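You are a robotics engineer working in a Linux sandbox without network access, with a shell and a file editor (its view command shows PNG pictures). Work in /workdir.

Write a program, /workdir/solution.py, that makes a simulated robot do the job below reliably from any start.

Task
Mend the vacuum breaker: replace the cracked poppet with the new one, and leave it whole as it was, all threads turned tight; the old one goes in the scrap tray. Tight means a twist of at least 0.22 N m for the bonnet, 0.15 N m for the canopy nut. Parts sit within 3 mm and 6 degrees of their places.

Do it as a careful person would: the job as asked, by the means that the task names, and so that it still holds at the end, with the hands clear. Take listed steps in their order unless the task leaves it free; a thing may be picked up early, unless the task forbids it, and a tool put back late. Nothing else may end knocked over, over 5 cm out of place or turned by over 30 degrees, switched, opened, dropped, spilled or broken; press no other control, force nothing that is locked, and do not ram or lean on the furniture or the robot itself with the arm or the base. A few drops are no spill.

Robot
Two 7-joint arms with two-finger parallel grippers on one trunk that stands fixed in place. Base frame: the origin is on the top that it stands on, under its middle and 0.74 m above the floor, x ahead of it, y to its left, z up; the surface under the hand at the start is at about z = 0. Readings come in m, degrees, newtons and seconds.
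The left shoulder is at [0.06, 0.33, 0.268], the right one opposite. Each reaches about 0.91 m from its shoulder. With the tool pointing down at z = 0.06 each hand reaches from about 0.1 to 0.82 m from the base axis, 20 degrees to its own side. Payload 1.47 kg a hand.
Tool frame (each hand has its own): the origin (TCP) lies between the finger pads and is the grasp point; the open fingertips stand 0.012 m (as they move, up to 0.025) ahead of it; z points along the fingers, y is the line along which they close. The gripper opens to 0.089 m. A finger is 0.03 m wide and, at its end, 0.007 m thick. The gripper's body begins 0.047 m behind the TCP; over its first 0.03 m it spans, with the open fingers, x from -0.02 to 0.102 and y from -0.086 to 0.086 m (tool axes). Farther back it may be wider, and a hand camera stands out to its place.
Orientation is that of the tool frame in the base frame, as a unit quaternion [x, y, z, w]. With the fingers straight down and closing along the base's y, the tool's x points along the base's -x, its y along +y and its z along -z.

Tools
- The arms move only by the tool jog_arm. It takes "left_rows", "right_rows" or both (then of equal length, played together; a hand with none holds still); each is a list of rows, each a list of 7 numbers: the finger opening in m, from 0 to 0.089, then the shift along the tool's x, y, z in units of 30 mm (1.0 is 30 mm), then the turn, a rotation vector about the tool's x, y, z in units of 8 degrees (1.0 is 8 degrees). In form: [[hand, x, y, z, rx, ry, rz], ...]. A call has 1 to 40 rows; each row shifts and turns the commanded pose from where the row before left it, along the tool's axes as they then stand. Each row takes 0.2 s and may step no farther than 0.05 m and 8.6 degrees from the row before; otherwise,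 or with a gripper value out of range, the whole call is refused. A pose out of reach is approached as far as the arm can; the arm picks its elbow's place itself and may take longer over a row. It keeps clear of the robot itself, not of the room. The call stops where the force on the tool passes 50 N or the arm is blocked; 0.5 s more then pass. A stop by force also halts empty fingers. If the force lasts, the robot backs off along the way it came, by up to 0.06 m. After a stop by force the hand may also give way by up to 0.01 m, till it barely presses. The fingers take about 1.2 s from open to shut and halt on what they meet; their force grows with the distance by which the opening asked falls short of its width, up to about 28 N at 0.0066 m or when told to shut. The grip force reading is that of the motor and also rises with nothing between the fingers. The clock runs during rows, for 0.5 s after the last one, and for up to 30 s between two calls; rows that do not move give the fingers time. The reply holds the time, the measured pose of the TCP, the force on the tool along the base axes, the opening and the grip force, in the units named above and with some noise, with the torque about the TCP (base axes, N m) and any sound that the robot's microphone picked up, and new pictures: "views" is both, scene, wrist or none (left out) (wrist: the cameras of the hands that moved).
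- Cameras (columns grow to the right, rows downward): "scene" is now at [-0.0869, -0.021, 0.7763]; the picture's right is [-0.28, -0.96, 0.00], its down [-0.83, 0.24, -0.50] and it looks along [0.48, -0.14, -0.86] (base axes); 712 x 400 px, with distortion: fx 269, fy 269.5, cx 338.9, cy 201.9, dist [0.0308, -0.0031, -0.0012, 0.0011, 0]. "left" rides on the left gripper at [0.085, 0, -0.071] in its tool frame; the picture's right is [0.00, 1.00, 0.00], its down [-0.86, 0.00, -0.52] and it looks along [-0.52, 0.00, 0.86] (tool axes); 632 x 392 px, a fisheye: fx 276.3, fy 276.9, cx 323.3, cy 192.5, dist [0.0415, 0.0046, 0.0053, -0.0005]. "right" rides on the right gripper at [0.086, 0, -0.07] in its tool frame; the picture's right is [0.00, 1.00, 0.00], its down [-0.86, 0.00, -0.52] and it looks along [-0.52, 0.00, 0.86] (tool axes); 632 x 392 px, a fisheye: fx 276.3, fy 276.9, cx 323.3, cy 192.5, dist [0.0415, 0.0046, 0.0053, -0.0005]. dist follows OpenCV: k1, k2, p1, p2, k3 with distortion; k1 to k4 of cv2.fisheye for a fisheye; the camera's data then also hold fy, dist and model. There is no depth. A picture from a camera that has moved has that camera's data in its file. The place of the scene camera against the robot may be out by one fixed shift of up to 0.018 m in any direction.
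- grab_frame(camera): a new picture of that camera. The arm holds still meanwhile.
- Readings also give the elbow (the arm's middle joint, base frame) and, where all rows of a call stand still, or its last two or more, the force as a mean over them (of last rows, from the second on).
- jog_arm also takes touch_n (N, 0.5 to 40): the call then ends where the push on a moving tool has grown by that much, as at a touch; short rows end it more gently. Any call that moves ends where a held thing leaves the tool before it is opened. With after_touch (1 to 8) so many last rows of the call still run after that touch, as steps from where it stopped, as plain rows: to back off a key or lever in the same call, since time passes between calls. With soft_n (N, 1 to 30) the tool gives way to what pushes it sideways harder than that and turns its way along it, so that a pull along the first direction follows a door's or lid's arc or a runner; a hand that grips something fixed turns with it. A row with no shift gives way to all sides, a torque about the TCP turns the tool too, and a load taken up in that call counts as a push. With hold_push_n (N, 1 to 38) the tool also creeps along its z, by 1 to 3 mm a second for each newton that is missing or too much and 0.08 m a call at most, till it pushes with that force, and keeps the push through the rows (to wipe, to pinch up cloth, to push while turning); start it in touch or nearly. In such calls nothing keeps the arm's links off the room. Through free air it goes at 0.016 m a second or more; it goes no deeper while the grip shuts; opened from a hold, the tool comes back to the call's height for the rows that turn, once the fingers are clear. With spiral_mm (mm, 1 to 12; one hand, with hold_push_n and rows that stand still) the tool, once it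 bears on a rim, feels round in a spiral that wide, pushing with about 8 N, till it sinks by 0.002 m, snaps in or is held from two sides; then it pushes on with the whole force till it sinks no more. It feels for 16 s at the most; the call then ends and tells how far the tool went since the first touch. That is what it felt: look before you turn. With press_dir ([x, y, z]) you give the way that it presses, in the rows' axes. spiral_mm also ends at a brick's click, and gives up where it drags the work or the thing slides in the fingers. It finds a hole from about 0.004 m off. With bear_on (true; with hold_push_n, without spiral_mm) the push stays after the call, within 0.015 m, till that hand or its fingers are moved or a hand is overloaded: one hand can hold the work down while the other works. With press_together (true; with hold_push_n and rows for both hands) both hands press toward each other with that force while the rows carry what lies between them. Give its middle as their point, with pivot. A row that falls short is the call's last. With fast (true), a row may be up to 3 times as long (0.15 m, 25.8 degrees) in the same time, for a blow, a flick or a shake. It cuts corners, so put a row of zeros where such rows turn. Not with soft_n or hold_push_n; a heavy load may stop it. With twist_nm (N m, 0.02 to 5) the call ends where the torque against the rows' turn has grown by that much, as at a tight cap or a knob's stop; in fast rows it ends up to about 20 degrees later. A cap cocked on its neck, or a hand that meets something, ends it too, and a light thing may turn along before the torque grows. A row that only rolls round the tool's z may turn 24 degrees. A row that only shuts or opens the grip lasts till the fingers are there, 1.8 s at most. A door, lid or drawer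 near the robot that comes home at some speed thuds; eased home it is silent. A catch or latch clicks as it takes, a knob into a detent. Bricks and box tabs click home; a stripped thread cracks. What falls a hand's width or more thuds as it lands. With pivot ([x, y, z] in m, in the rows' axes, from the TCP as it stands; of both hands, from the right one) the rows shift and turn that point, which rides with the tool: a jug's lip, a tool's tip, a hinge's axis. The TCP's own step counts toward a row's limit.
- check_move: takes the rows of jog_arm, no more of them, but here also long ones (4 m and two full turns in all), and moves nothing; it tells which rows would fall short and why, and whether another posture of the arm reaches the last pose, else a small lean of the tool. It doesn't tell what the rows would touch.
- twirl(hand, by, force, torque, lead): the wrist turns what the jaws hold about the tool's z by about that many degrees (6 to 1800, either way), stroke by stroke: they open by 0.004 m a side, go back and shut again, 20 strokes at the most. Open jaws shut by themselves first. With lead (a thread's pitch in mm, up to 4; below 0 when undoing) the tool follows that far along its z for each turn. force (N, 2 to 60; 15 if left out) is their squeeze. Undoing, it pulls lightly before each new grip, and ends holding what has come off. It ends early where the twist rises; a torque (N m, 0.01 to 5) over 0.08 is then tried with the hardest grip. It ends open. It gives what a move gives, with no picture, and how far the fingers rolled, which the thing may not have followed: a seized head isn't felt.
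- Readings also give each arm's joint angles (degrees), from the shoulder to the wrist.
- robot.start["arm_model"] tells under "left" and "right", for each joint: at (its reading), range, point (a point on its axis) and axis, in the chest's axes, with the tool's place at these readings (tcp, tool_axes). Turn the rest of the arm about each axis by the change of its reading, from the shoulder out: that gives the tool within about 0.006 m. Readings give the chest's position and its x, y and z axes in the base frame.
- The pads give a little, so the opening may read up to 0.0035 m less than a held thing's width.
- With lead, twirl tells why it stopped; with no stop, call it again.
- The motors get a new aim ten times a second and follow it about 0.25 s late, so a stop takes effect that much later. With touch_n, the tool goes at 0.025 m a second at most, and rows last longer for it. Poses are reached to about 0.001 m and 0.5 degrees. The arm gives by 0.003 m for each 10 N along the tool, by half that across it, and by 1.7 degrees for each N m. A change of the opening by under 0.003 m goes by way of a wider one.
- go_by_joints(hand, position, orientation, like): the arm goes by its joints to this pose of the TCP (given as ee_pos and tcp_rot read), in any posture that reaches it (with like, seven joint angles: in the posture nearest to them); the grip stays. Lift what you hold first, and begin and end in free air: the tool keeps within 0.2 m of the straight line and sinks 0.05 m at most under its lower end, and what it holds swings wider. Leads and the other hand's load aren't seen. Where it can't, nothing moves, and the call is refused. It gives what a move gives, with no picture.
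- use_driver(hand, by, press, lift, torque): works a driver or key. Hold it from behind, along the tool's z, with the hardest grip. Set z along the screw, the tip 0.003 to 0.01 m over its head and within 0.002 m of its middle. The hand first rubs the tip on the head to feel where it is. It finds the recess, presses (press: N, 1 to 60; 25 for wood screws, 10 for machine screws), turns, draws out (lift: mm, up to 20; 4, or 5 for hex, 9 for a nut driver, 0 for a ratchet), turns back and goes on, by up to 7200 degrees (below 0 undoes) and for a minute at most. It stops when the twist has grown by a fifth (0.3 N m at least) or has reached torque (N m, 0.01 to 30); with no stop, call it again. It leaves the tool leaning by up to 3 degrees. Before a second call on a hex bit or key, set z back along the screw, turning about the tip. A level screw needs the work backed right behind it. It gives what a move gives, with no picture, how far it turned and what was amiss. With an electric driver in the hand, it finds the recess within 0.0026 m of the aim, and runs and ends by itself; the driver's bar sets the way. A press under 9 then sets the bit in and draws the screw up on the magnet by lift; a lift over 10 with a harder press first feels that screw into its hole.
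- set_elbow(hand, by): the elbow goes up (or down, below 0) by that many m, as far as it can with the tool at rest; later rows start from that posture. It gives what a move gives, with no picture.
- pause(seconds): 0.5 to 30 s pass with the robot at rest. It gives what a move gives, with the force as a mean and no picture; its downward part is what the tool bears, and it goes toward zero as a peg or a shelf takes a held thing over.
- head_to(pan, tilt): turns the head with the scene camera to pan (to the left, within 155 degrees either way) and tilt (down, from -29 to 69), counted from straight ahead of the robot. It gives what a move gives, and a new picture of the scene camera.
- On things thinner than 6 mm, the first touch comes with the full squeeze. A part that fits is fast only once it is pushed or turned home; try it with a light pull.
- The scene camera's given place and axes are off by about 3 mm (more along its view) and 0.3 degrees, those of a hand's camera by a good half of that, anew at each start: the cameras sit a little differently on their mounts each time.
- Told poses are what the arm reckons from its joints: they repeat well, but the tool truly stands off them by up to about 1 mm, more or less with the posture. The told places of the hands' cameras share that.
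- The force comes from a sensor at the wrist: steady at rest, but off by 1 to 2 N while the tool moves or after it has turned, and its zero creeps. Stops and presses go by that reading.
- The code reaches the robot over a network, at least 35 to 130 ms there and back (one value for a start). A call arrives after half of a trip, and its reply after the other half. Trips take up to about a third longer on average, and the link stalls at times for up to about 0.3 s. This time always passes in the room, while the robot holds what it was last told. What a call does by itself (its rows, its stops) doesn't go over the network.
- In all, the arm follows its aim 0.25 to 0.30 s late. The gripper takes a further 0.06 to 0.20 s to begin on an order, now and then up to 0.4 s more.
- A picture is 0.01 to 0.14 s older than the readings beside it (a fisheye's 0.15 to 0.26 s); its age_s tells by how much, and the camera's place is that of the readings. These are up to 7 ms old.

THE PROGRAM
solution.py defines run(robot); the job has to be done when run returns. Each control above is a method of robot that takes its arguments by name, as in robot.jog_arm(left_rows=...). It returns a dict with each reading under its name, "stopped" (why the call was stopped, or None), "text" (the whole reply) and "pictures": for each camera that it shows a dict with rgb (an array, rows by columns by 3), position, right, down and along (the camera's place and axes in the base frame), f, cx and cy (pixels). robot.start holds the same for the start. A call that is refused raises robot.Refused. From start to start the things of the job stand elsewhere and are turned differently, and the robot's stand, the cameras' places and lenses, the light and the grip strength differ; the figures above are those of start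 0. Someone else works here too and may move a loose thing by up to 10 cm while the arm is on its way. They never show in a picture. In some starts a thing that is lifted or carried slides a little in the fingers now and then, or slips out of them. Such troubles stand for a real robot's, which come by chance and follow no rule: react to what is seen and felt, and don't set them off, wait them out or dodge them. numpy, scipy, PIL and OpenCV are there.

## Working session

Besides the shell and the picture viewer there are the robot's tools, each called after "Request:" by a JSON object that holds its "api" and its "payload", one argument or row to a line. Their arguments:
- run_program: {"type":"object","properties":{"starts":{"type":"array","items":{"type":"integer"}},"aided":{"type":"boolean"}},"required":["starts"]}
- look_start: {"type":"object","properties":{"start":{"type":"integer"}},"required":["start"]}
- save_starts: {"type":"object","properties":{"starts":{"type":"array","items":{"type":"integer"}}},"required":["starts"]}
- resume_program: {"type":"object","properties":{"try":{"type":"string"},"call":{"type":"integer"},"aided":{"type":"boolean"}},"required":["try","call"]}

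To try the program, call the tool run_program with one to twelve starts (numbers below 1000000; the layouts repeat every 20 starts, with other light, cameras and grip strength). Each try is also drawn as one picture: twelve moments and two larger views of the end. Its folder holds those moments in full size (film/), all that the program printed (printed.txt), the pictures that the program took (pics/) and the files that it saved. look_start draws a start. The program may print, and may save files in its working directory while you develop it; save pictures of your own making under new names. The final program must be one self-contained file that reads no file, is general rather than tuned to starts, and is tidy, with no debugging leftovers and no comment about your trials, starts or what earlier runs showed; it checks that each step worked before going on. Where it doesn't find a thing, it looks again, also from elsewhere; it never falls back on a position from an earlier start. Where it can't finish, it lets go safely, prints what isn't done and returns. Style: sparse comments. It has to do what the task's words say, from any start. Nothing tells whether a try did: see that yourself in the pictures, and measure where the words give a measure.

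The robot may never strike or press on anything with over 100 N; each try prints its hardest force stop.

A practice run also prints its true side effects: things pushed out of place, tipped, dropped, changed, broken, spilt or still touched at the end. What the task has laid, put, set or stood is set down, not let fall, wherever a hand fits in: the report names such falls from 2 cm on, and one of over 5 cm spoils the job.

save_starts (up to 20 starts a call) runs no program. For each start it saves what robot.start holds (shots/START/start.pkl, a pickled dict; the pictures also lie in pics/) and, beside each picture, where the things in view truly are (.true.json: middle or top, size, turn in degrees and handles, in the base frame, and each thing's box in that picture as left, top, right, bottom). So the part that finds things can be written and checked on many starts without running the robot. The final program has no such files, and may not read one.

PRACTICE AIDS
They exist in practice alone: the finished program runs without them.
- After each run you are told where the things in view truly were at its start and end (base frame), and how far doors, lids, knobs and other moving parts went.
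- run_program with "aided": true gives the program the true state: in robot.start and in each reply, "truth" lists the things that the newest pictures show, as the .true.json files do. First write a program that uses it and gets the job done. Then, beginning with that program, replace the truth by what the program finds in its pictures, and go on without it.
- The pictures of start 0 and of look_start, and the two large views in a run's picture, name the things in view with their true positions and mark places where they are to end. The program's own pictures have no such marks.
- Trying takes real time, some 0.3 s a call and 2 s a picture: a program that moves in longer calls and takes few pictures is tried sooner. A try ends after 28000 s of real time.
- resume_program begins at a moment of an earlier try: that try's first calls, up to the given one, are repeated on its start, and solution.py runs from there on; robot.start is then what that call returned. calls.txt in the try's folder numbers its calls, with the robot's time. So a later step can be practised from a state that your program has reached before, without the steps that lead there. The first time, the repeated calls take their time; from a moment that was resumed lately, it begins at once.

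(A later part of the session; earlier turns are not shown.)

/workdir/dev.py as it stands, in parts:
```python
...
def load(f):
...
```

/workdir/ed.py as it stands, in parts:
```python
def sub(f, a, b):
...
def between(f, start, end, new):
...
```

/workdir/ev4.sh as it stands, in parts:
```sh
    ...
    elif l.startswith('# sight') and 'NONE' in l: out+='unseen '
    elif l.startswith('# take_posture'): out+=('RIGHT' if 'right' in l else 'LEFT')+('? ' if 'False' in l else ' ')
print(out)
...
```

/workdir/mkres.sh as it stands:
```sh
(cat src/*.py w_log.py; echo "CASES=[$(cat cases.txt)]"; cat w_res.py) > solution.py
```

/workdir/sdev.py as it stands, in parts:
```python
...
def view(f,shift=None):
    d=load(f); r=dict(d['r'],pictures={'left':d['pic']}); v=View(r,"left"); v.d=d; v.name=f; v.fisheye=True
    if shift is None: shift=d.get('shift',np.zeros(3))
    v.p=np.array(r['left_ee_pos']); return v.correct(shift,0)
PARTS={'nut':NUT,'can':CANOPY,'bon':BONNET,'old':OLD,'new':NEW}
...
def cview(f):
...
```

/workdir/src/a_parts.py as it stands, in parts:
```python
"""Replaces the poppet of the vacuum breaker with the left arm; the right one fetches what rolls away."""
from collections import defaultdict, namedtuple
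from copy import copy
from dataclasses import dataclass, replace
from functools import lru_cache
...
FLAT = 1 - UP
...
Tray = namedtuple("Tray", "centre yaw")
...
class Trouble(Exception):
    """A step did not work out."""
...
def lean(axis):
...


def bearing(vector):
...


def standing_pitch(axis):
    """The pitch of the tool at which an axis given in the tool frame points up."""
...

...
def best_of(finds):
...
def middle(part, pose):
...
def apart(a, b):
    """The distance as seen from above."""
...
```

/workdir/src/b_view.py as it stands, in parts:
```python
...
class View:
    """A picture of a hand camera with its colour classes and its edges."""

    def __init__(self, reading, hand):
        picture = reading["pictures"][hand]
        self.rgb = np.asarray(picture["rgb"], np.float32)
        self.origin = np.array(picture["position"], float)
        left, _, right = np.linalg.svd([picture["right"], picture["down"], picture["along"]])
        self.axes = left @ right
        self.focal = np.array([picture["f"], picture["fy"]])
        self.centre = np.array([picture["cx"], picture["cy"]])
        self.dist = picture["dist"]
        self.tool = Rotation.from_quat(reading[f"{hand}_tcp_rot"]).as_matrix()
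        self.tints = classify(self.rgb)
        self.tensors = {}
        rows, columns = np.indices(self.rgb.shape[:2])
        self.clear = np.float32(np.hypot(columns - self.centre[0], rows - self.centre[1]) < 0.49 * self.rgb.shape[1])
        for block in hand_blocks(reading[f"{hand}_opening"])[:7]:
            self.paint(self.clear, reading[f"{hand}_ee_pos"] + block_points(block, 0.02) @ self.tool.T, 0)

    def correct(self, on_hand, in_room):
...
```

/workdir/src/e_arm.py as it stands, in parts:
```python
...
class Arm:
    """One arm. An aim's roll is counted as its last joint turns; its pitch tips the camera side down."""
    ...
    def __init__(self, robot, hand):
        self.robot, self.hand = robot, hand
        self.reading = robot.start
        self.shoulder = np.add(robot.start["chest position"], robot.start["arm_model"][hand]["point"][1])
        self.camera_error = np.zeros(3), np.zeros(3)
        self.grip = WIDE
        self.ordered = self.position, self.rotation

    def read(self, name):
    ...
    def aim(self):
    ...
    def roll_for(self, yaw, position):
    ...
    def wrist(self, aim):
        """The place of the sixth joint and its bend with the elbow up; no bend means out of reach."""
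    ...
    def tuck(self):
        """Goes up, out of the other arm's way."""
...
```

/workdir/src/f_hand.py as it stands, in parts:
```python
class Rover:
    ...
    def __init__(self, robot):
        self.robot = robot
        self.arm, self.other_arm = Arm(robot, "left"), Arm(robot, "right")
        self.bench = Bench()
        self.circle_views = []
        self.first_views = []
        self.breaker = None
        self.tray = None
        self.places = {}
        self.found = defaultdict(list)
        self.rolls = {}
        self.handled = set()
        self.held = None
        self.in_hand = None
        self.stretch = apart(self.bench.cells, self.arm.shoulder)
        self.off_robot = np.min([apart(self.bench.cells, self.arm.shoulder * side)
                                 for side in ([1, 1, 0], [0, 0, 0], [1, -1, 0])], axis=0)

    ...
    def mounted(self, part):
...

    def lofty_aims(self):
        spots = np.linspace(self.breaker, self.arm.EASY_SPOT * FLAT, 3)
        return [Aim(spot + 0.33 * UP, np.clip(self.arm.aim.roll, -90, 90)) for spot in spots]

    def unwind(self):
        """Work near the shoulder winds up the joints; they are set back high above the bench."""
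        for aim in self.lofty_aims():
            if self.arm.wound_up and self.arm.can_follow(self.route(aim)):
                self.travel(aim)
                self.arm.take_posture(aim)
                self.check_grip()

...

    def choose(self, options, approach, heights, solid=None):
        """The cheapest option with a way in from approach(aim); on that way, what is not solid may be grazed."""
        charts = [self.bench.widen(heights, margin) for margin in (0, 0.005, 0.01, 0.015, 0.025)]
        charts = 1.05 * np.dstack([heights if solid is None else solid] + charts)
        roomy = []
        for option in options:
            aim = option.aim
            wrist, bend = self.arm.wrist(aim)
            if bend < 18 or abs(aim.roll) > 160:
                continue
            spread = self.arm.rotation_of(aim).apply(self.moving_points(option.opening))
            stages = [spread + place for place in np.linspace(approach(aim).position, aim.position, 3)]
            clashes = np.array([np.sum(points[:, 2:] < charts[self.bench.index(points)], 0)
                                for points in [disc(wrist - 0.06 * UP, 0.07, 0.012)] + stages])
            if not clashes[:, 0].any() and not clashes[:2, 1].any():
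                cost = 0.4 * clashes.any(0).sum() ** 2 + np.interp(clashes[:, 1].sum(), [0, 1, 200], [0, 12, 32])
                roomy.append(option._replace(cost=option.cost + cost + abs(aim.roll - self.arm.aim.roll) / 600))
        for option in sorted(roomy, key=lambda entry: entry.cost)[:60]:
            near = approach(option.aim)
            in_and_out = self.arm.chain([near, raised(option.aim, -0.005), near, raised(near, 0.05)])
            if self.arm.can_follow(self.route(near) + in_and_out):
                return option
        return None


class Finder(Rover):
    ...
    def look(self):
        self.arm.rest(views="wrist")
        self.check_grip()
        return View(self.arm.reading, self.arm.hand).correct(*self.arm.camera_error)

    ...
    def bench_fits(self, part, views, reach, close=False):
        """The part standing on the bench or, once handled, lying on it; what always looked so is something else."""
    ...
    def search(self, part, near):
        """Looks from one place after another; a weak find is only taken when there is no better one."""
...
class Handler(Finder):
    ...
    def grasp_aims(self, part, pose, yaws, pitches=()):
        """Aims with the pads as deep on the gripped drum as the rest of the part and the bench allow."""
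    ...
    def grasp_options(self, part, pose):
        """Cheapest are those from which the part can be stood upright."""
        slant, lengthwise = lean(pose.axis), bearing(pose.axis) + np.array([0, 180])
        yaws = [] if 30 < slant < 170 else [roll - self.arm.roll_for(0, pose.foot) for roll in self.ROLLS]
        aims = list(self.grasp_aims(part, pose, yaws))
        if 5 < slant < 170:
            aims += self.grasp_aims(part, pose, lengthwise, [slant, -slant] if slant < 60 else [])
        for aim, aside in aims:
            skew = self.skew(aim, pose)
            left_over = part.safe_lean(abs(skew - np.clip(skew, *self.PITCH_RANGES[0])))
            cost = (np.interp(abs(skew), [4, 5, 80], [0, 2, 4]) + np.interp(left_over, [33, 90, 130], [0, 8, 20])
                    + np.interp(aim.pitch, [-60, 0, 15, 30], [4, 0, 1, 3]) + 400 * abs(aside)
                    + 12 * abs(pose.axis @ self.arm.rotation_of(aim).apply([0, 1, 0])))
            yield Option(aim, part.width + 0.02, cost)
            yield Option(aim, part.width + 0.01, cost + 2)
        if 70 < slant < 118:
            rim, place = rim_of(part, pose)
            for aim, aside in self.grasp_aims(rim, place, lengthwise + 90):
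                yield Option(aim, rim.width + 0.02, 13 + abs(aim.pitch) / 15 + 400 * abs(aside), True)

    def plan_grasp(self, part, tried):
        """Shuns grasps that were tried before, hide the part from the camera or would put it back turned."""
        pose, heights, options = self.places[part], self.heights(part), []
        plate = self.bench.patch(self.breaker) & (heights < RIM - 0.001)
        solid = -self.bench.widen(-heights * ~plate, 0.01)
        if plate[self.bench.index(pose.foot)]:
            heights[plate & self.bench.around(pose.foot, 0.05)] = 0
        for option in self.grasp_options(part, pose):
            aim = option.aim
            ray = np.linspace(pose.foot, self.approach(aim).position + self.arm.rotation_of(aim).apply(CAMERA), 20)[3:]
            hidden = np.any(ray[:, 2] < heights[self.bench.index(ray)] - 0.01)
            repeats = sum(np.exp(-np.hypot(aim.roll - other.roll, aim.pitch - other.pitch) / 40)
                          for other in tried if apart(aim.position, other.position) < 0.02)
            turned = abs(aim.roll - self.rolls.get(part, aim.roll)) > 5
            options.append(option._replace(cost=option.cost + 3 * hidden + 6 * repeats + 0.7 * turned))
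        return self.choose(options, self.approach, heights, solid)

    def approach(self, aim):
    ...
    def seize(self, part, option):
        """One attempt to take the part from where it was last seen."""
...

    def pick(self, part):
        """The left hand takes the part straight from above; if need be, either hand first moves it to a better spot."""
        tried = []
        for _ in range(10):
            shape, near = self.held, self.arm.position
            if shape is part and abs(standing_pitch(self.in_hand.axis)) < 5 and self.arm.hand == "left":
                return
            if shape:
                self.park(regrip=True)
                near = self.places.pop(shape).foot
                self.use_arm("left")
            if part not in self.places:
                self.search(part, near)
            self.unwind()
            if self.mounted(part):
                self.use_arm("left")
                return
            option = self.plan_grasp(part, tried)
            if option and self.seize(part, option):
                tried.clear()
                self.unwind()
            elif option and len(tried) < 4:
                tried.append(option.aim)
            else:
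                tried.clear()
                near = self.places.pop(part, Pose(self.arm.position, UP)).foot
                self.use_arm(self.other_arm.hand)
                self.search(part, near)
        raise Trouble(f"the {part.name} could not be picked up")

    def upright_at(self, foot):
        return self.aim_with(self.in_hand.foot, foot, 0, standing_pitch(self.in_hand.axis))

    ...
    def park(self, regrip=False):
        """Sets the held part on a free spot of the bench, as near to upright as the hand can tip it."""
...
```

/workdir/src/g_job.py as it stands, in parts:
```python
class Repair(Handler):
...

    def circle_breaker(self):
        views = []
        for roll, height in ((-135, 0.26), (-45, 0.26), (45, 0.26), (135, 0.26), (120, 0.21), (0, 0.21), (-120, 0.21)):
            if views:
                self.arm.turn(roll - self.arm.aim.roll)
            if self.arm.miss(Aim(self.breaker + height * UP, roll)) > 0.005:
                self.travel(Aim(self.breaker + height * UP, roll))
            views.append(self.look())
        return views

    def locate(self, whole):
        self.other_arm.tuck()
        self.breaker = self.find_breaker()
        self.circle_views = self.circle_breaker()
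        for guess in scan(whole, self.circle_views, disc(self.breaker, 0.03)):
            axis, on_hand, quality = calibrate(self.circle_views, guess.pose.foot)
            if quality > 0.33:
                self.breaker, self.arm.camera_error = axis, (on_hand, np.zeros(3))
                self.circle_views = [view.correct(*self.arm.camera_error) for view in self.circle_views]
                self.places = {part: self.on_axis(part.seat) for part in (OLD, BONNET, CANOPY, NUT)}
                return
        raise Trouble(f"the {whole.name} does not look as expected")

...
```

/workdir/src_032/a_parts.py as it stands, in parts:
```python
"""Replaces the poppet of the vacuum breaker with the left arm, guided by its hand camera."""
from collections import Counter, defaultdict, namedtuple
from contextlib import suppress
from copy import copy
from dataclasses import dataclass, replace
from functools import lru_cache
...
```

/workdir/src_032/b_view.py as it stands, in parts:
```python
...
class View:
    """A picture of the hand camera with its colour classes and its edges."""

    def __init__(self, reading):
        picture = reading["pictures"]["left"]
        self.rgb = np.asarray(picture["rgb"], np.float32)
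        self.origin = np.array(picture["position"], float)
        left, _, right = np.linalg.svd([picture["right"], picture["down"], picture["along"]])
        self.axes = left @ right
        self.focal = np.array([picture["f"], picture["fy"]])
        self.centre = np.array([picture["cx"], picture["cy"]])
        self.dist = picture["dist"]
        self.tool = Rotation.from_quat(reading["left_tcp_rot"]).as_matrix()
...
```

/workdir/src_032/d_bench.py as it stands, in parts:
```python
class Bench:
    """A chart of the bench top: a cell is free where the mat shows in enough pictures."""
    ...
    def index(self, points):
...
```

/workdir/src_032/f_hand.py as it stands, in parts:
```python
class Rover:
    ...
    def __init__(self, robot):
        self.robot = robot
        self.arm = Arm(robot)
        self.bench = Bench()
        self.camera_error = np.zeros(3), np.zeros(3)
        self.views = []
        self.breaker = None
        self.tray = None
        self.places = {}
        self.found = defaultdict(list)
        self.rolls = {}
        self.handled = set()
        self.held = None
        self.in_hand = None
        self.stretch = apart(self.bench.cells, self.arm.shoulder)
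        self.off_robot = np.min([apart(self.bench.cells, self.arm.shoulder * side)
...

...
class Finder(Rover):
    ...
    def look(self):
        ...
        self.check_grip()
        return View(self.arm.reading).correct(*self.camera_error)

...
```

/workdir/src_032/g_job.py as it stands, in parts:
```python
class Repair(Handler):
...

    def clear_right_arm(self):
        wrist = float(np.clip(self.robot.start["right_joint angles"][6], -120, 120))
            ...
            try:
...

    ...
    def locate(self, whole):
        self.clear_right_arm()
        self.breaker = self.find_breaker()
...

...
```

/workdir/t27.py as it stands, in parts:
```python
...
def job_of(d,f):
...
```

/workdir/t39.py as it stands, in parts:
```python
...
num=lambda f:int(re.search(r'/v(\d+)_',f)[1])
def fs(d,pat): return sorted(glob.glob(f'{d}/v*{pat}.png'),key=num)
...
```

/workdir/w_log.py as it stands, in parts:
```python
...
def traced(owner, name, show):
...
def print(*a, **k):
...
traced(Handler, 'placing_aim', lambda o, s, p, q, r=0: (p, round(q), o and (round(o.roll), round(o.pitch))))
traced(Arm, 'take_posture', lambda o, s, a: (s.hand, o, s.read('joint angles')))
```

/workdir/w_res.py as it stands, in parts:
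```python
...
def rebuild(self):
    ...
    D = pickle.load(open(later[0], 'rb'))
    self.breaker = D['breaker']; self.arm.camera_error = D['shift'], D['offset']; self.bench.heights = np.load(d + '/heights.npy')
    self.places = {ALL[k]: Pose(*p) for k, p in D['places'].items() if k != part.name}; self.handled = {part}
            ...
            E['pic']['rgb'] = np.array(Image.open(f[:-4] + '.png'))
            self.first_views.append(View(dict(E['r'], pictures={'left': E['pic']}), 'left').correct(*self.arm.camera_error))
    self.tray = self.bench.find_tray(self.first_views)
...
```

```bash
cd /workdir; ./ev4.sh runs/034_start3 | cut -c1-300; grep -E "RIGHT|tuck|take_posture" runs/034_start3/log.txt | head -14 | cut -c1-230
```

```text
== runs/034_start3

DROP['/workdir/runs/033_start3',533] F90/90:.11~361mm top:.16 F90/90:.06~300mm F90/90:.62 gNONE RIGHT !stopped in row 10 (right hand): arm was blocked (forearm on  !stopped in row 13 (right hand): arm was blocked (forearm on  !stopped in row 15 (right hand): arm was blocked (forearm on  !stopped in 
38 907.8 bon work_r.pick.use_arm.tuck.go_by_joints [0.4179, 0.1234, 0.7655] q7 [15, 0, 15, 36, 0, 100, -96] E [0.103, 0.3051, 0.561] F [-0.6, 0.6, -0.2] Tz -0.03 o 0.0888   
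39 908.6 bon work_r.pick.use_arm.tuck.go_by_joints.rest [0.4182, 0.123, 0.7652] q7 [15, 0, 15, 36, 0, 100, -96] E [0.103, 0.3051, 0.561] F [-0.94, 0.68, -0.17] Tz 0.0 o 0.0888   
40 910.8 bon RIGHT.work_r.pick.use_arm.take_posture.go_by_joints [0.3702, -0.0732, 0.3297] q7 [27, -15, 11, 116, 3, 79, 87] E [0.031, -0.3329, 0.5638] F [0.4, 0.1, -1.2] Tz 0.04 o 0.0888   
41 911.6 bon RIGHT.work_r.pick.use_arm.take_posture.go_by_joints.rest [0.3702, -0.073, 0.3299] q7 [27, -15, 11, 116, 3, 79, 87] E [0.031, -0.3329, 0.5638] F [0.06, 0.1, -0.85] Tz 0.04 o 0.0888   
   # take_posture ('right', True, [26.8, -15.3, 11.2, 115.8, 2.8, 79.1, 87.2]) cpu 0.0
43 917.0 bon RIGHT.work_r.pick.search.lookouts.travel [0.3427, -0.3851, 0.2205] q7 [-4, -37, -6, 150, -4, 66, 124] E [-0.073, -0.3271, 0.5339] F [-0.43, 0.14, -0.91] Tz 0.01 o 0.0888   
44 917.8 bon RIGHT.work_r.pick.search.look.rest [0.3428, -0.385, 0.2206] q7 [-4, -37, -6, 150, -4, 66, 124] E [-0.073, -0.3271, 0.5339] F [-0.45, 0.34, -0.83] Tz 0.02 o 0.0888   
46 921.2 bon RIGHT.work_r.pick.search.lookouts.travel [0.3417, -0.3857, 0.2192] q7 [4, -37, -14, 150, -9, 67, 75] E [-0.076, -0.353, 0.532] F [0.1, -0.2, -1.2] Tz 0.03 o 0.0888  STOP stopped in row 10 (right hand): the arm was blo
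47 922.8 bon RIGHT.work_r.pick.search.lookouts.travel.rest [0.3417, -0.3856, 0.2193] q7 [5, -37, -14, 150, -9, 67, 75] E [-0.076, -0.353, 0.532] F [0.18, -0.24, -0.99] Tz 0.02 o 0.0888   ['hardest press of base, trunk or arm so fa
48 924.7 bon RIGHT.work_r.withdraw.move [0.3415, -0.3854, 0.2498] q7 [4, -39, -12, 146, -8, 72, 75] E [-0.083, -0.3519, 0.5279] F [-0.4, 0.3, 0.0] Tz 0.0 o 0.0888   ['hardest press of base, trunk or arm so far: 45 N']
51 927.4 bon RIGHT.work_r.pick.search.lookouts.travel [0.3396, -0.3846, 0.22] q7 [-8, -37, -3, 151, -2, 67, 122] E [-0.0739, -0.3139, 0.533] F [-0.54, 0.41, 0.2] Tz 0.0 o 0.0888   ['hardest press of base, trunk or arm so far: 45 N
52 928.1 bon RIGHT.work_r.pick.search.look.rest [0.3396, -0.3846, 0.2201] q7 [-8, -37, -3, 151, -2, 67, 122] E [-0.0739, -0.3139, 0.533] F [-0.66, 0.34, 0.15] Tz -0.01 o 0.0888   ['hardest press of base, trunk or arm so far: 45 N'
54 932.1 bon RIGHT.work_r.pick.search.lookouts.travel [0.3391, -0.3851, 0.2196] q7 [5, -38, -13, 151, -9, 67, 56] E [-0.0811, -0.3532, 0.529] F [-0.4, 0.3, 0.0] Tz 0.01 o 0.0888  STOP stopped in row 13 (right hand): the arm was bl
55 933.6 bon RIGHT.work_r.pick.search.lookouts.travel.rest [0.3391, -0.385, 0.2197] q7 [5, -38, -14, 151, -9, 67, 56] E [-0.0809, -0.3538, 0.529] F [-0.2, 0.05, -0.07] Tz 0.01 o 0.0888   ['hardest press of base, trunk or arm so fa
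```

View /workdir/runs/034_start3/film.png

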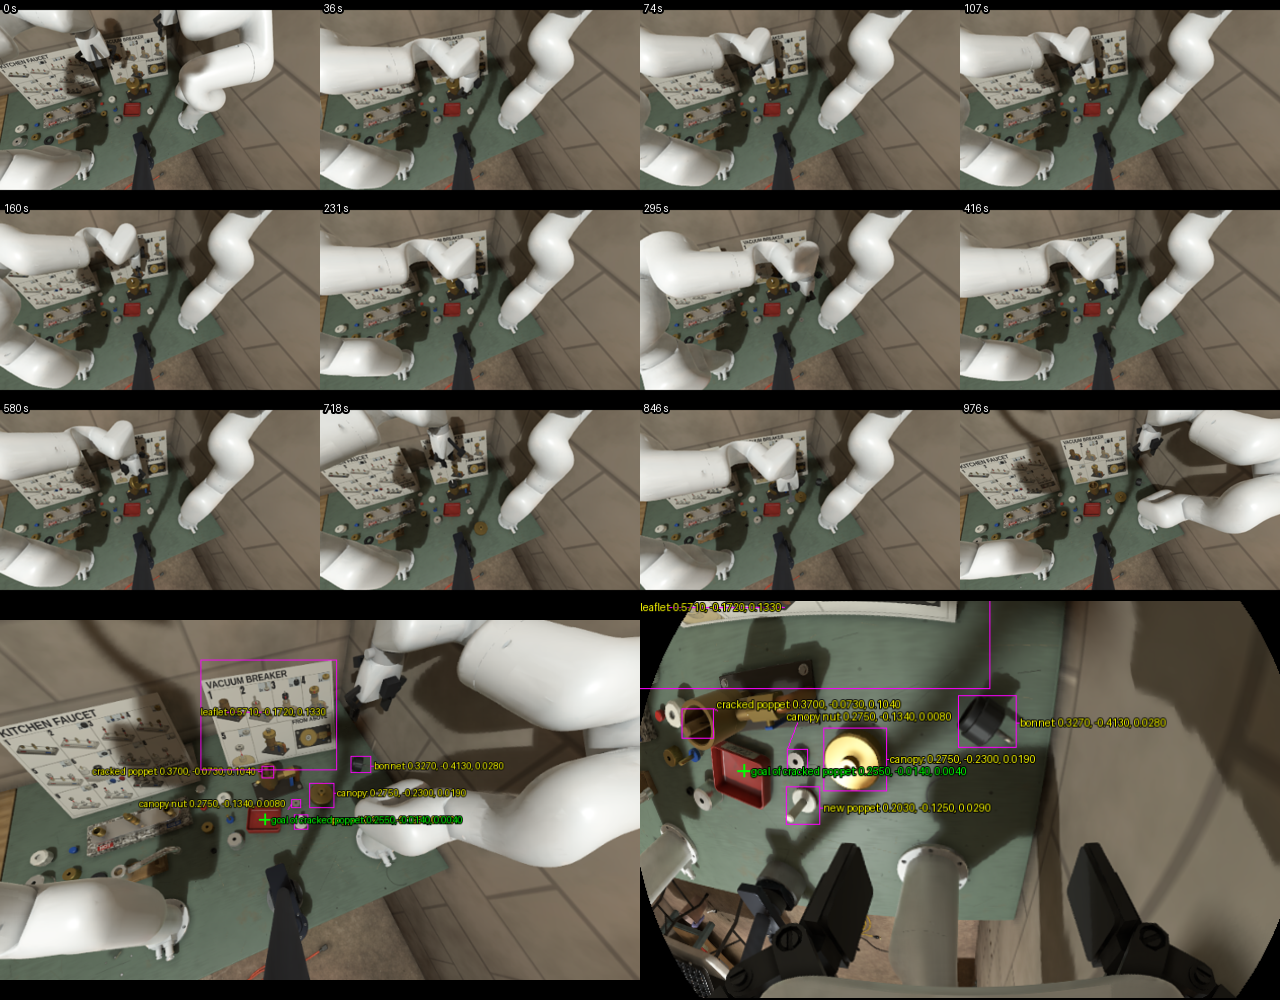

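```bash
cd /workdir && cp -r src src_right && python3 - <<'P'
from ed import *
import shutil
a='src/a_parts.py'; b='src/b_view.py'; e='src/e_arm.py'; f='src/f_hand.py'; g='src/g_job.py'
shutil.copy('src_032/e_arm.py',e)
sub(a,'with the left arm; the right one fetches what rolls away."""','with the left arm, guided by its hand camera."""')
sub(a,'from copy import copy\n','from contextlib import suppress\nfrom copy import copy\n')
sub(b,'''a hand camera with its colour classes and its edges."""

    def __init__(self, reading, hand):
        picture = reading["pictures"][hand]''','''the hand camera with its colour classes and its edges."""

    def __init__(self, reading):
        picture = reading["pictures"]["left"]''')
s=open(b).read().replace('f"{hand}_','"left_'); open(b,'w').write(s)
sub(f,'''        self.arm, self.other_arm = Arm(robot, "left"), Arm(robot, "right")
        self.bench = Bench()
''','''        self.arm = Arm(robot)
        self.bench = Bench()
        self.camera_error = np.zeros(3), np.zeros(3)
''')
old=open('src_032/f_hand.py').read()
between(f,'    def lofty_aims(self):','    def choose(',old[old.index('    def unwind(self):'):old.index('    def choose(')])
sub(f,'return View(self.arm.reading, self.arm.hand).correct(*self.arm.camera_error)','return View(self.arm.reading).correct(*self.camera_error)')
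between(f,'    def pick(self, part):','    def upright_at(','''    def pick(self, part):
        """Takes the part straight from above, after standing it on a better spot if need be."""
        tried = []
        for _ in range(8):
            shape = self.held
            if shape is part and abs(standing_pitch(self.in_hand.axis)) < 5:
                return
            if shape:
                self.park(regrip=True)
                self.places.pop(shape)
            if part not in self.places:
                self.search(part, self.arm.position)
            self.unwind()
            if self.mounted(part):
                return
            if self.seize(part, self.plan_grasp(part, tried)):
                self.unwind()
        raise Trouble(f"the {part.name} could not be picked up")

''')
sub(f,'''        return self.choose(options, self.approach, heights, solid)
''','''        option = self.choose(options, self.approach, heights, solid)
        if option is None:
            self.places.pop(part)
            raise Trouble(f"the hand cannot get at the {part.name}")
        tried.append(option.aim)
        return option
''')
old=open('src_032/g_job.py').read()
sub(g,'    def circle_breaker(',old[old.index('    def clear_right_arm'):old.index('    def circle_breaker(')]+'    def circle_breaker(')
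sub(g,'self.other_arm.tuck()','self.clear_right_arm()')
s=open(g).read().replace('self.arm.camera_error','self.camera_error'); open(g,'w').write(s)
for w in ('w_log.py','w_res.py'):
    s=open(w).read().replace(".arm.camera_error",".camera_error").replace("traced(Arm, 'take_posture', lambda o, s, a: (s.hand, o, s.read('joint angles')))","traced(Arm, 'reset_posture', lambda o, s: s.reading['left_joint angles'])").replace("}), 'left')","}))"); open(w,'w').write(s)
sub('sdev.py','v=View(r,"left")','v=View(r)')
s=open('ev4.sh').read().replace("elif l.startswith('# take_posture'): out+=('RIGHT' if 'right' in l else 'LEFT')+('? ' if 'False' in l else ' ')","elif l.startswith('# reset_posture'): out+='RESET '"); open('ev4.sh','w').write(s)
between(f,'        slant, lengthwise = ','        for aim, aside in aims:','''        slant, lengthwise = lean(pose.axis), bearing(pose.axis) + np.array([0, 180])
        yaws = [roll - self.arm.roll_for(0, pose.foot) for roll in self.ROLLS]
        if 30 < slant < 170:
            yaws = np.add.outer(lengthwise, [-30, -15, 15, 30]).ravel()
        aims = list(self.grasp_aims(part, pose, yaws))
        if 5 < slant < 170:
            aims += self.grasp_aims(part, pose, lengthwise, [slant, -slant] if slant < 60 else [])
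''')
P
cat > t43.py <<'P'
from t39 import *
for d,k,n in (('033_start3','bon',533),('033_start7','bon',677),('033_start8','bon',466),('033_start10','bon',423),('033_start11','can',247),('033_start1','old',144),('031_start5','new',-1),('031_start12','new',-1)):
    part=PARTS[k]; T={}
    for f in fs('runs/'+d,''):
        for t in pickle.load(open(f[:-4]+'.pkl','rb'))['truth'] or []: T[t['name']]=t
    t=T[part.name]; c=np.array(t['centre']); tr=T['scrap tray']
    names=[f for f in fs('runs/'+d,k+'_*search') if num(f)>n][-60:]
    pos=[np.array(pickle.load(open(f[:-4]+'.pkl','rb'))['r']['left_ee_pos']) for f in names]; p0=min(pos,key=lambda p:apart(p,c))
    names=[f for f,p in zip(names,pos) if apart(p,p0)<0.005][:3]; vs=[cview(f) for f in names]
    j=job_of(d,names[-1]); j.tray=Tray(np.array(tr['centre'])*FLAT,tr['yaw']); j.handled.add(part); j.places.pop(part,0)
    f=best_of(j.bench_fits(part,vs,0.25)); print(d,c,t['tilt'],'from',p0.round(2),'score %.2f'%f.score,(middle(part,f.pose)-c).round(3),round(lean(f.pose.axis)),'heading',round(bearing(f.pose.axis)-bearing(c-j.arm.shoulder)))
    j.places[part]=f.pose; tried=[]
    try:
        for i in range(3):
            o=j.plan_grasp(part,tried); print('    ',round(o.aim.roll),round(o.aim.pitch),round(o.cost),o.by_rim,'bend',round(j.arm.wrist(o.aim)[1]))
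    except Trouble as e: print('   ',e)
P
python3 t43.py
```

```text
033_start3 [ 0.327 -0.413  0.028] 90 from [ 0.35 -0.23  0.22] score 0.65 [ 0.     0.    -0.001] 90 heading -54
     -55 -30 15 False bend 49
     -145 30 16 True bend 33
     35 -30 16 True bend 33
033_start7 [ 0.409 -0.341  0.023] 126 from [ 0.36 -0.23  0.22] score 0.52 [-0.  0. -0.] 125 heading 126
     -39 -15 16 False bend 54
     -39 -15 22 False bend 54
     -24 -15 27 False bend 49
033_start8 [0.179 0.244 0.023] 126 from [ 0.2  -0.    0.22] score 0.27 [0.007 0.014 0.011] 0 heading 36
     -150 -15 28 False bend 46
     30 15 31 False bend 46
     -150 -15 34 False bend 46
033_start10 [ 0.292 -0.171  0.032] 99 from [ 0.29 -0.17  0.22] score 0.20 [0.    0.013 0.006] 0 heading 65
     105 -30 11 False bend 52
     -75 30 12 False bend 52
     106 -45 17 False bend 59
033_start11 [ 0.089 -0.243  0.019] 0 from [ 0.23 -0.25  0.22] score 0.50 [-0.     0.001  0.   ] 0 heading 87
     15 0 13 False bend 44
     -15 0 16 False bend 44
     0 0 21 False bend 44
033_start1 [ 0.252 -0.132  0.036] 43 from [ 0.25 -0.14  0.22] score 0.24 [-0.004  0.019 -0.007] 0 heading 67
     -120 0 0 False bend 38
     60 0 0 False bend 38
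     150 0 1 False bend 38
031_start5 [ 0.292 -0.16   0.018] 101 from [ 0.32 -0.24  0.22] score 0.34 [-0.001  0.002 -0.003] 108 heading 81
     82 -45 47 False bend 22
     -99 30 51 False bend 29
     82 -45 53 False bend 22
031_start12 [ 0.302 -0.1    0.015] 108 from [ 0.36 -0.08  0.22] score 0.52 [-0.     0.001 -0.   ] 108 heading 107
     93 -58 31 False bend 31
     93 -58 37 False bend 31
     93 -58 43 False bend 31
```

```bash
cd /workdir && wc -l src/*.py && cat src/*.py | awk 'length>120' | wc -l && cat src/a_parts.py src/b_view.py
```

```text
  214 src/a_parts.py
   93 src/b_view.py
  240 src/c_fit.py
   65 src/d_bench.py
  167 src/e_arm.py
  488 src/f_hand.py
  265 src/g_job.py
 1532 total
0
"""Replaces the poppet of the vacuum breaker with the left arm, guided by its hand camera."""
from collections import defaultdict, namedtuple
from contextlib import suppress
from copy import copy
from dataclasses import dataclass, replace
from functools import lru_cache
from itertools import product

import cv2
import numpy as np
from scipy import ndimage
from scipy.optimize import minimize
from scipy.spatial.transform import Rotation

UP = np.array([0.0, 0.0, 1.0])
FLAT = 1 - UP
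WIDE = 0.089
CAMERA = np.array([0.085, 0.0, -0.071])
BODY_RADIUS, RIM, STUD = 0.031, 0.116, 0.173
TRAY_HALF, TRAY_FLOOR, TRAY_TOP = np.array([0.055, 0.045]), 0.004, 0.028

Pose = namedtuple("Pose", "foot axis")
Tray = namedtuple("Tray", "centre yaw")
Find = namedtuple("Find", "score pose edge", defaults=[None, 0.0])
Aim = namedtuple("Aim", "position roll pitch", defaults=[0.0])
Option = namedtuple("Option", "aim opening cost by_rim", defaults=[0, False])


@dataclass(frozen=True)
class Part:
    """A turned part as a stack of drums; heights count from its foot."""

    name: str
    drums: tuple  # radius, bottom, top, tint; the fingers take the second
    rings: tuple  # round edges: radius, height, weight (below 0 where there must be none)
    hold: float  # height of the fingertips
    seat: float  # height of its foot in the whole breaker
    leans: tuple = ()  # how its axis leans when it has fallen over
    rights: float = 60.0  # the lean up to which it rights itself
    pitch: float = 0.0
    thread: float = 0.0  # degrees from free to tight
    torque: float = 0.0

    @property
    def radius(self):
        return max(drum[0] for drum in self.drums)

    @property
    def height(self):
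        return max(drum[2] for drum in self.drums)

    @property
    def width(self):
        return 2 * self.drums[1][0]

    @property
    def entry(self):
        """The height of its foot as it first meets the breaker."""
        return STUD if self.seat > RIM else RIM

    def level(self, undone):
        """The height of its foot when it is so many degrees from tight."""
        return self.seat + np.clip(undone, 0, self.thread) / 360 * self.pitch

    def safe_lean(self, least):
        """The smallest lean from the given one on at which it can be let go without tumbling."""
        if least <= self.rights:
            return least
        return max(least, next((angle for angle in self.leans if angle > least - 18), 0))


def poppet(name, tint, seal):
    drums = ((0.0225, 0.001, 0.008, tint), (0.007, 0.008, 0.056, tint), (0.0053, 0.056, 0.058, tint),
             (0.0215, 0, 0.001, seal))
    rings = (0.0215, 0, 0.4), (0.0225, 0.001, 0.4), (0.0225, 0.008, 1), (0.007, 0.056, 0.7), (0.0053, 0.058, 0.7)
    return Part(name, drums, rings, hold=0.04, seat=0.075, leans=(108,))


NUT = Part("canopy nut", drums=((0.0072, 0, 0.0055, "pale"), (0.0147, 0.0055, 0.015, "pale")),
           rings=((0.0041, 0, 1.5), (0.0072, 0, 1), (0.0072, 0.0055, 1), (0.0147, 0.0055, 0.7),
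                  (0.0147, 0.015, 1), (0.0085, 0.015, -2), (0.0041, 0.015, 1.5)),
           hold=0.0025, seat=0.159, leans=(90, 180), pitch=0.00125, thread=2160, torque=0.28)
CANOPY = Part("canopy", drums=((0.042, 0, 0.0208, "brass"), (0.013, 0.0208, 0.038, "brass")),
              rings=((0.042, 0, 0.7), (0.042, 0.0208, 1), (0.0128, 0.038, 0.7), (0.0045, 0.038, 1.5)),
              hold=0.026, seat=0.121)
BONNET = Part("bonnet", drums=((0.023, 0, 0.011, "black"), (0.0275, 0.011, 0.0345, "black"),
                               (0.004, 0.0345, 0.068, "pale")),
              rings=((0.0165, 0, 1), (0.023, 0.001, 0.5), (0.0275, 0.011, 1), (0.0275, 0.0345, 1),
                     (0.0255, 0.037, 0.5), (0.0041, 0.037, 1), (0.0033, 0.068, 0.3)),
              hold=0.016, seat=0.105, leans=(90, 125), rights=44, pitch=0.002, thread=1080, torque=0.4)
OLD = poppet("cracked poppet", "brown", "black")
NEW = poppet("new poppet", "pale", "red")
WHOLE = Part("vacuum breaker", drums=((0.03, 0.04, 0.121, "brass"), (0.042, 0.121, 0.142, "brass"),
                                      (0.0147, 0.164, 0.174, "pale")),
             rings=((0.042, 0.142, 1), (0.0147, 0.174, 2), (0.0043, 0.174, 1)), hold=0, seat=0)


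class Trouble(Exception):
    """A step did not work out."""


def wrap(angle):
    return (angle + 180) % 360 - 180


def unit(vector):
    return vector / (np.linalg.norm(vector, axis=-1, keepdims=True) + 1e-12)


def lean(axis):
    return np.degrees(np.arccos(np.clip(axis[2], -1, 1)))


def bearing(vector):
    return np.degrees(np.arctan2(vector[1], vector[0]))


def standing_pitch(axis):
    """The pitch of the tool at which an axis given in the tool frame points up."""
    return np.degrees(np.arctan2(-axis[0], -axis[2]))


def ranked(finds):
    return sorted(finds, key=lambda find: -find.score)


def best_of(finds):
    return next(iter(ranked(finds)), Find(0))


def middle(part, pose):
    return pose.foot + pose.axis * part.height / 2


def frame(axis):
    side = unit(np.cross(axis, [1, 0, 0] if abs(axis[0]) < 0.9 else [0, 1, 0]))
    return np.column_stack([np.cross(side, axis), side, axis])


def lattice(*ranges):
    return np.stack(np.meshgrid(*ranges, indexing="ij"), -1).astype(float)


def circle(radius, height, count):
    angles = np.arange(count) * 2 * np.pi / count
    return np.column_stack([radius * np.cos(angles), radius * np.sin(angles), np.full(count, height)])


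def disc(centre, radius, spacing=0.003):
    steps = np.arange(-int(radius / spacing), int(radius / spacing) + 1) * spacing
    offsets = lattice(steps, steps, [0]).reshape(-1, 3)
    return centre + offsets[np.linalg.norm(offsets, axis=1) <= radius]


def apart(a, b):
    """The distance as seen from above."""
    return np.linalg.norm((a - b)[..., :2], axis=-1)


def surface(part, pose):
    rings = [circle(radius * share, height, 40) for radius, bottom, top, _ in part.drums
             for height in np.linspace(bottom, top, 6) for share in np.linspace(1, 0, 2 + int(radius / 0.005))]
    return pose.foot + np.vstack(rings) @ frame(pose.axis).T


def rim_of(part, pose):
    """For a part on its side: an upright stand-in for gripping the crest of its rim, and the pose of that."""
    length = max(top for radius, _, top, _ in part.drums if radius == part.radius)
    crest = pose.foot + pose.axis * length / 2 + (part.radius - 0.006) * unit(UP - pose.axis[2] * pose.axis)
    drums = (part.height, 0, 0.002, None), (length / 2 + 0.0015, 0, crest[2] + 0.006, None)
    return replace(part, drums=drums, hold=crest[2] - 0.006), Pose(crest * FLAT, UP)


def tray_corners(tray):
    corners = lattice(*np.outer(TRAY_HALF, [-1, 1]), [0, TRAY_TOP]).reshape(-1, 3)
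    return tray.centre + Rotation.from_euler("z", tray.yaw, degrees=True).apply(corners)


def tray_depth(tray, points):
    """How far the points lie within the tray's outline, seen from above."""
    local = (points - tray.centre) @ Rotation.from_euler("z", tray.yaw, degrees=True).as_matrix()
    return np.min(TRAY_HALF - np.abs(local[..., :2]), axis=-1)


def fingertip(opening):
    """How far the fingertips stand ahead of the TCP; they swing on links."""
    return np.sqrt(0.055 ** 2 - (opening / 2 - 0.009) ** 2) - 0.030


def hand_blocks(opening):
    """The gripper as convex blocks, each by two sections: z, x from, x to, y from, y to."""
    tip, gap = fingertip(opening), opening / 2
    finger = [(tip, -0.015, 0.015, gap, gap + 0.007),
              (tip - 0.036, -0.016, 0.016, gap, gap + 0.016),
              (tip - 0.058, -0.017, 0.017, gap, gap + 0.036),
              (-0.09, -0.018, 0.018, 0.01, 0.05)]
    other = [(z, x0, x1, -y1, -y0) for z, x0, x1, y0, y1 in finger]
    palm = [(-0.047, -0.02, 0.02, -0.05, 0.05), (-0.1, -0.038, 0.038, -0.055, 0.055),
            (-0.3, -0.06, 0.06, -0.06, 0.06)]
    camera = [(-0.06, 0.06, 0.102, -0.025, 0.025), (-0.12, 0.02, 0.12, -0.03, 0.03)]
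    return [np.array(pair) for piece in (finger, other, palm, camera) for pair in zip(piece, piece[1:])]


def block_points(block, spacing):
    def steps(a, b):
        return np.linspace(a, b, 2 + int(np.max(np.abs(b - a)) / spacing))

    return np.vstack([lattice(steps(x0, x1), steps(y0, y1), [z]).reshape(-1, 3)
                      for z, x0, x1, y0, y1 in steps(*block)])


@lru_cache(maxsize=16)
def hand_points(opening):
    return np.vstack([block_points(block, 0.012) for block in hand_blocks(opening)])


def ramp(value, zero, one):
    return np.clip((value - zero) / (one - zero), 0, 1).astype(np.float32)


def band(value, zero, low, high, end):
    return ramp(value, zero, low) * ramp(value, end, high)


def classify(rgb):
    """How likely each pixel is of each tint, judged against the green mat; shade leaves greenness as it is."""
    red, light, blue = np.moveaxis(np.log(cv2.GaussianBlur(rgb, (0, 0), 1.2) + 4), -1, 0)
    green, warm = light - 0.6 * red - 0.4 * blue, red - blue
    mat = ndimage.binary_erosion((light > np.log(35)) & (green > 0.07) & (np.abs(warm) < 0.4), iterations=3)
    levels = 0.13, 0.05, np.log(100)
    if mat.sum() > 500:
        levels = np.median(green[mat]), np.percentile(warm[mat], 20), np.percentile(light[mat], 80)
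    green, warm, light = green - levels[0], warm - levels[1], light - levels[2]
    unshaded = warm + 0.22 * np.clip(light, -1.3, 0)
    grey = band(green, -0.26, -0.18, -0.08, -0.045) * band(warm, -0.25, -0.12, 0.5, 0.65)
    glare = ramp(rgb[..., 0], 225, 250)
    return {
        "pale": grey * ramp(light, -1.3, -0.7),
        "black": np.maximum(grey * ramp(light, 0.2, -0.3), ramp(light, -1.4, -1.8)),
        "brass": np.maximum(ramp(green, -0.09, -0.04) * ramp(unshaded, 0.25, 0.4), 0.6 * glare),
        "brown": band(green, -0.32, -0.22, -0.06, -0.02) * ramp(warm, 0.35, 0.5),
        "red": ramp(green, -0.22, -0.34) * ramp(warm, 0.1, 0.3),
        "mat": ramp(green, -0.085, -0.055) * ramp(np.abs(unshaded), 0.27, 0.17) * band(light, -2, -1.7, 0.5, 0.65),
    }


class View:
    """A picture of the hand camera with its colour classes and its edges."""

    def __init__(self, reading):
        picture = reading["pictures"]["left"]
        self.rgb = np.asarray(picture["rgb"], np.float32)
        self.origin = np.array(picture["position"], float)
        left, _, right = np.linalg.svd([picture["right"], picture["down"], picture["along"]])
        self.axes = left @ right
        self.focal = np.array([picture["f"], picture["fy"]])
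        self.centre = np.array([picture["cx"], picture["cy"]])
        self.dist = picture["dist"]
        self.tool = Rotation.from_quat(reading["left_tcp_rot"]).as_matrix()
        self.tints = classify(self.rgb)
        self.tensors = {}
        rows, columns = np.indices(self.rgb.shape[:2])
        self.clear = np.float32(np.hypot(columns - self.centre[0], rows - self.centre[1]) < 0.49 * self.rgb.shape[1])
        for block in hand_blocks(reading["left_opening"])[:7]:
            self.paint(self.clear, reading["left_ee_pos"] + block_points(block, 0.02) @ self.tool.T, 0)

    def correct(self, on_hand, in_room):
        self.origin = self.origin + self.tool @ on_hand + in_room
        return self

    def project(self, points):
        x, y, z = np.moveaxis((points - self.origin) @ self.axes.T, -1, 0)
        radius = np.hypot(x, y) + 1e-12
        angle = np.arctan2(radius, z)
        k, square = self.dist, angle * angle
        gain = angle * (1 + square * (k[0] + square * (k[1] + square * (k[2] + square * k[3])))) / radius
        return np.stack([x * gain, y * gain], -1) * self.focal + self.centre

    @staticmethod
    def sample(image, pixels):
        flat = np.clip(pixels, -9, 9999).astype(np.float32).reshape(1, -1, 2)
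        values = [cv2.remap(image, flat[:, i:i + 30000], None, cv2.INTER_LINEAR)[0]
                  for i in range(0, flat.shape[1], 30000)]
        return np.concatenate(values).reshape(pixels.shape[:-1] + image.shape[2:])

    def at(self, image, points):
        return self.sample(image, self.project(points))

    def paint(self, image, points, value):
        hull = cv2.convexHull(np.clip(self.project(points), -3000, 3000).astype(np.int32))
        cv2.fillConvexPoly(image, hull, value)
        cv2.polylines(image, [hull], True, value, 5)

    def without(self, *things):
        """The same view, blind where the given things stand."""
        other = copy(self)
        other.clear = self.clear.copy()
        for points in things:
            self.paint(other.clear, points, 0)
        return other

    def tensor(self, blur):
        if blur not in self.tensors:
            image = cv2.GaussianBlur(np.log(self.rgb + 20), (0, 0), blur)
            dx, dy = cv2.Scharr(image, -1, 1, 0) / 32, cv2.Scharr(image, -1, 0, 1) / 32
            self.tensors[blur] = np.dstack([(dx * dx).mean(2), (dx * dy).mean(2), (dy * dy).mean(2)])
        return self.tensors[blur]
```

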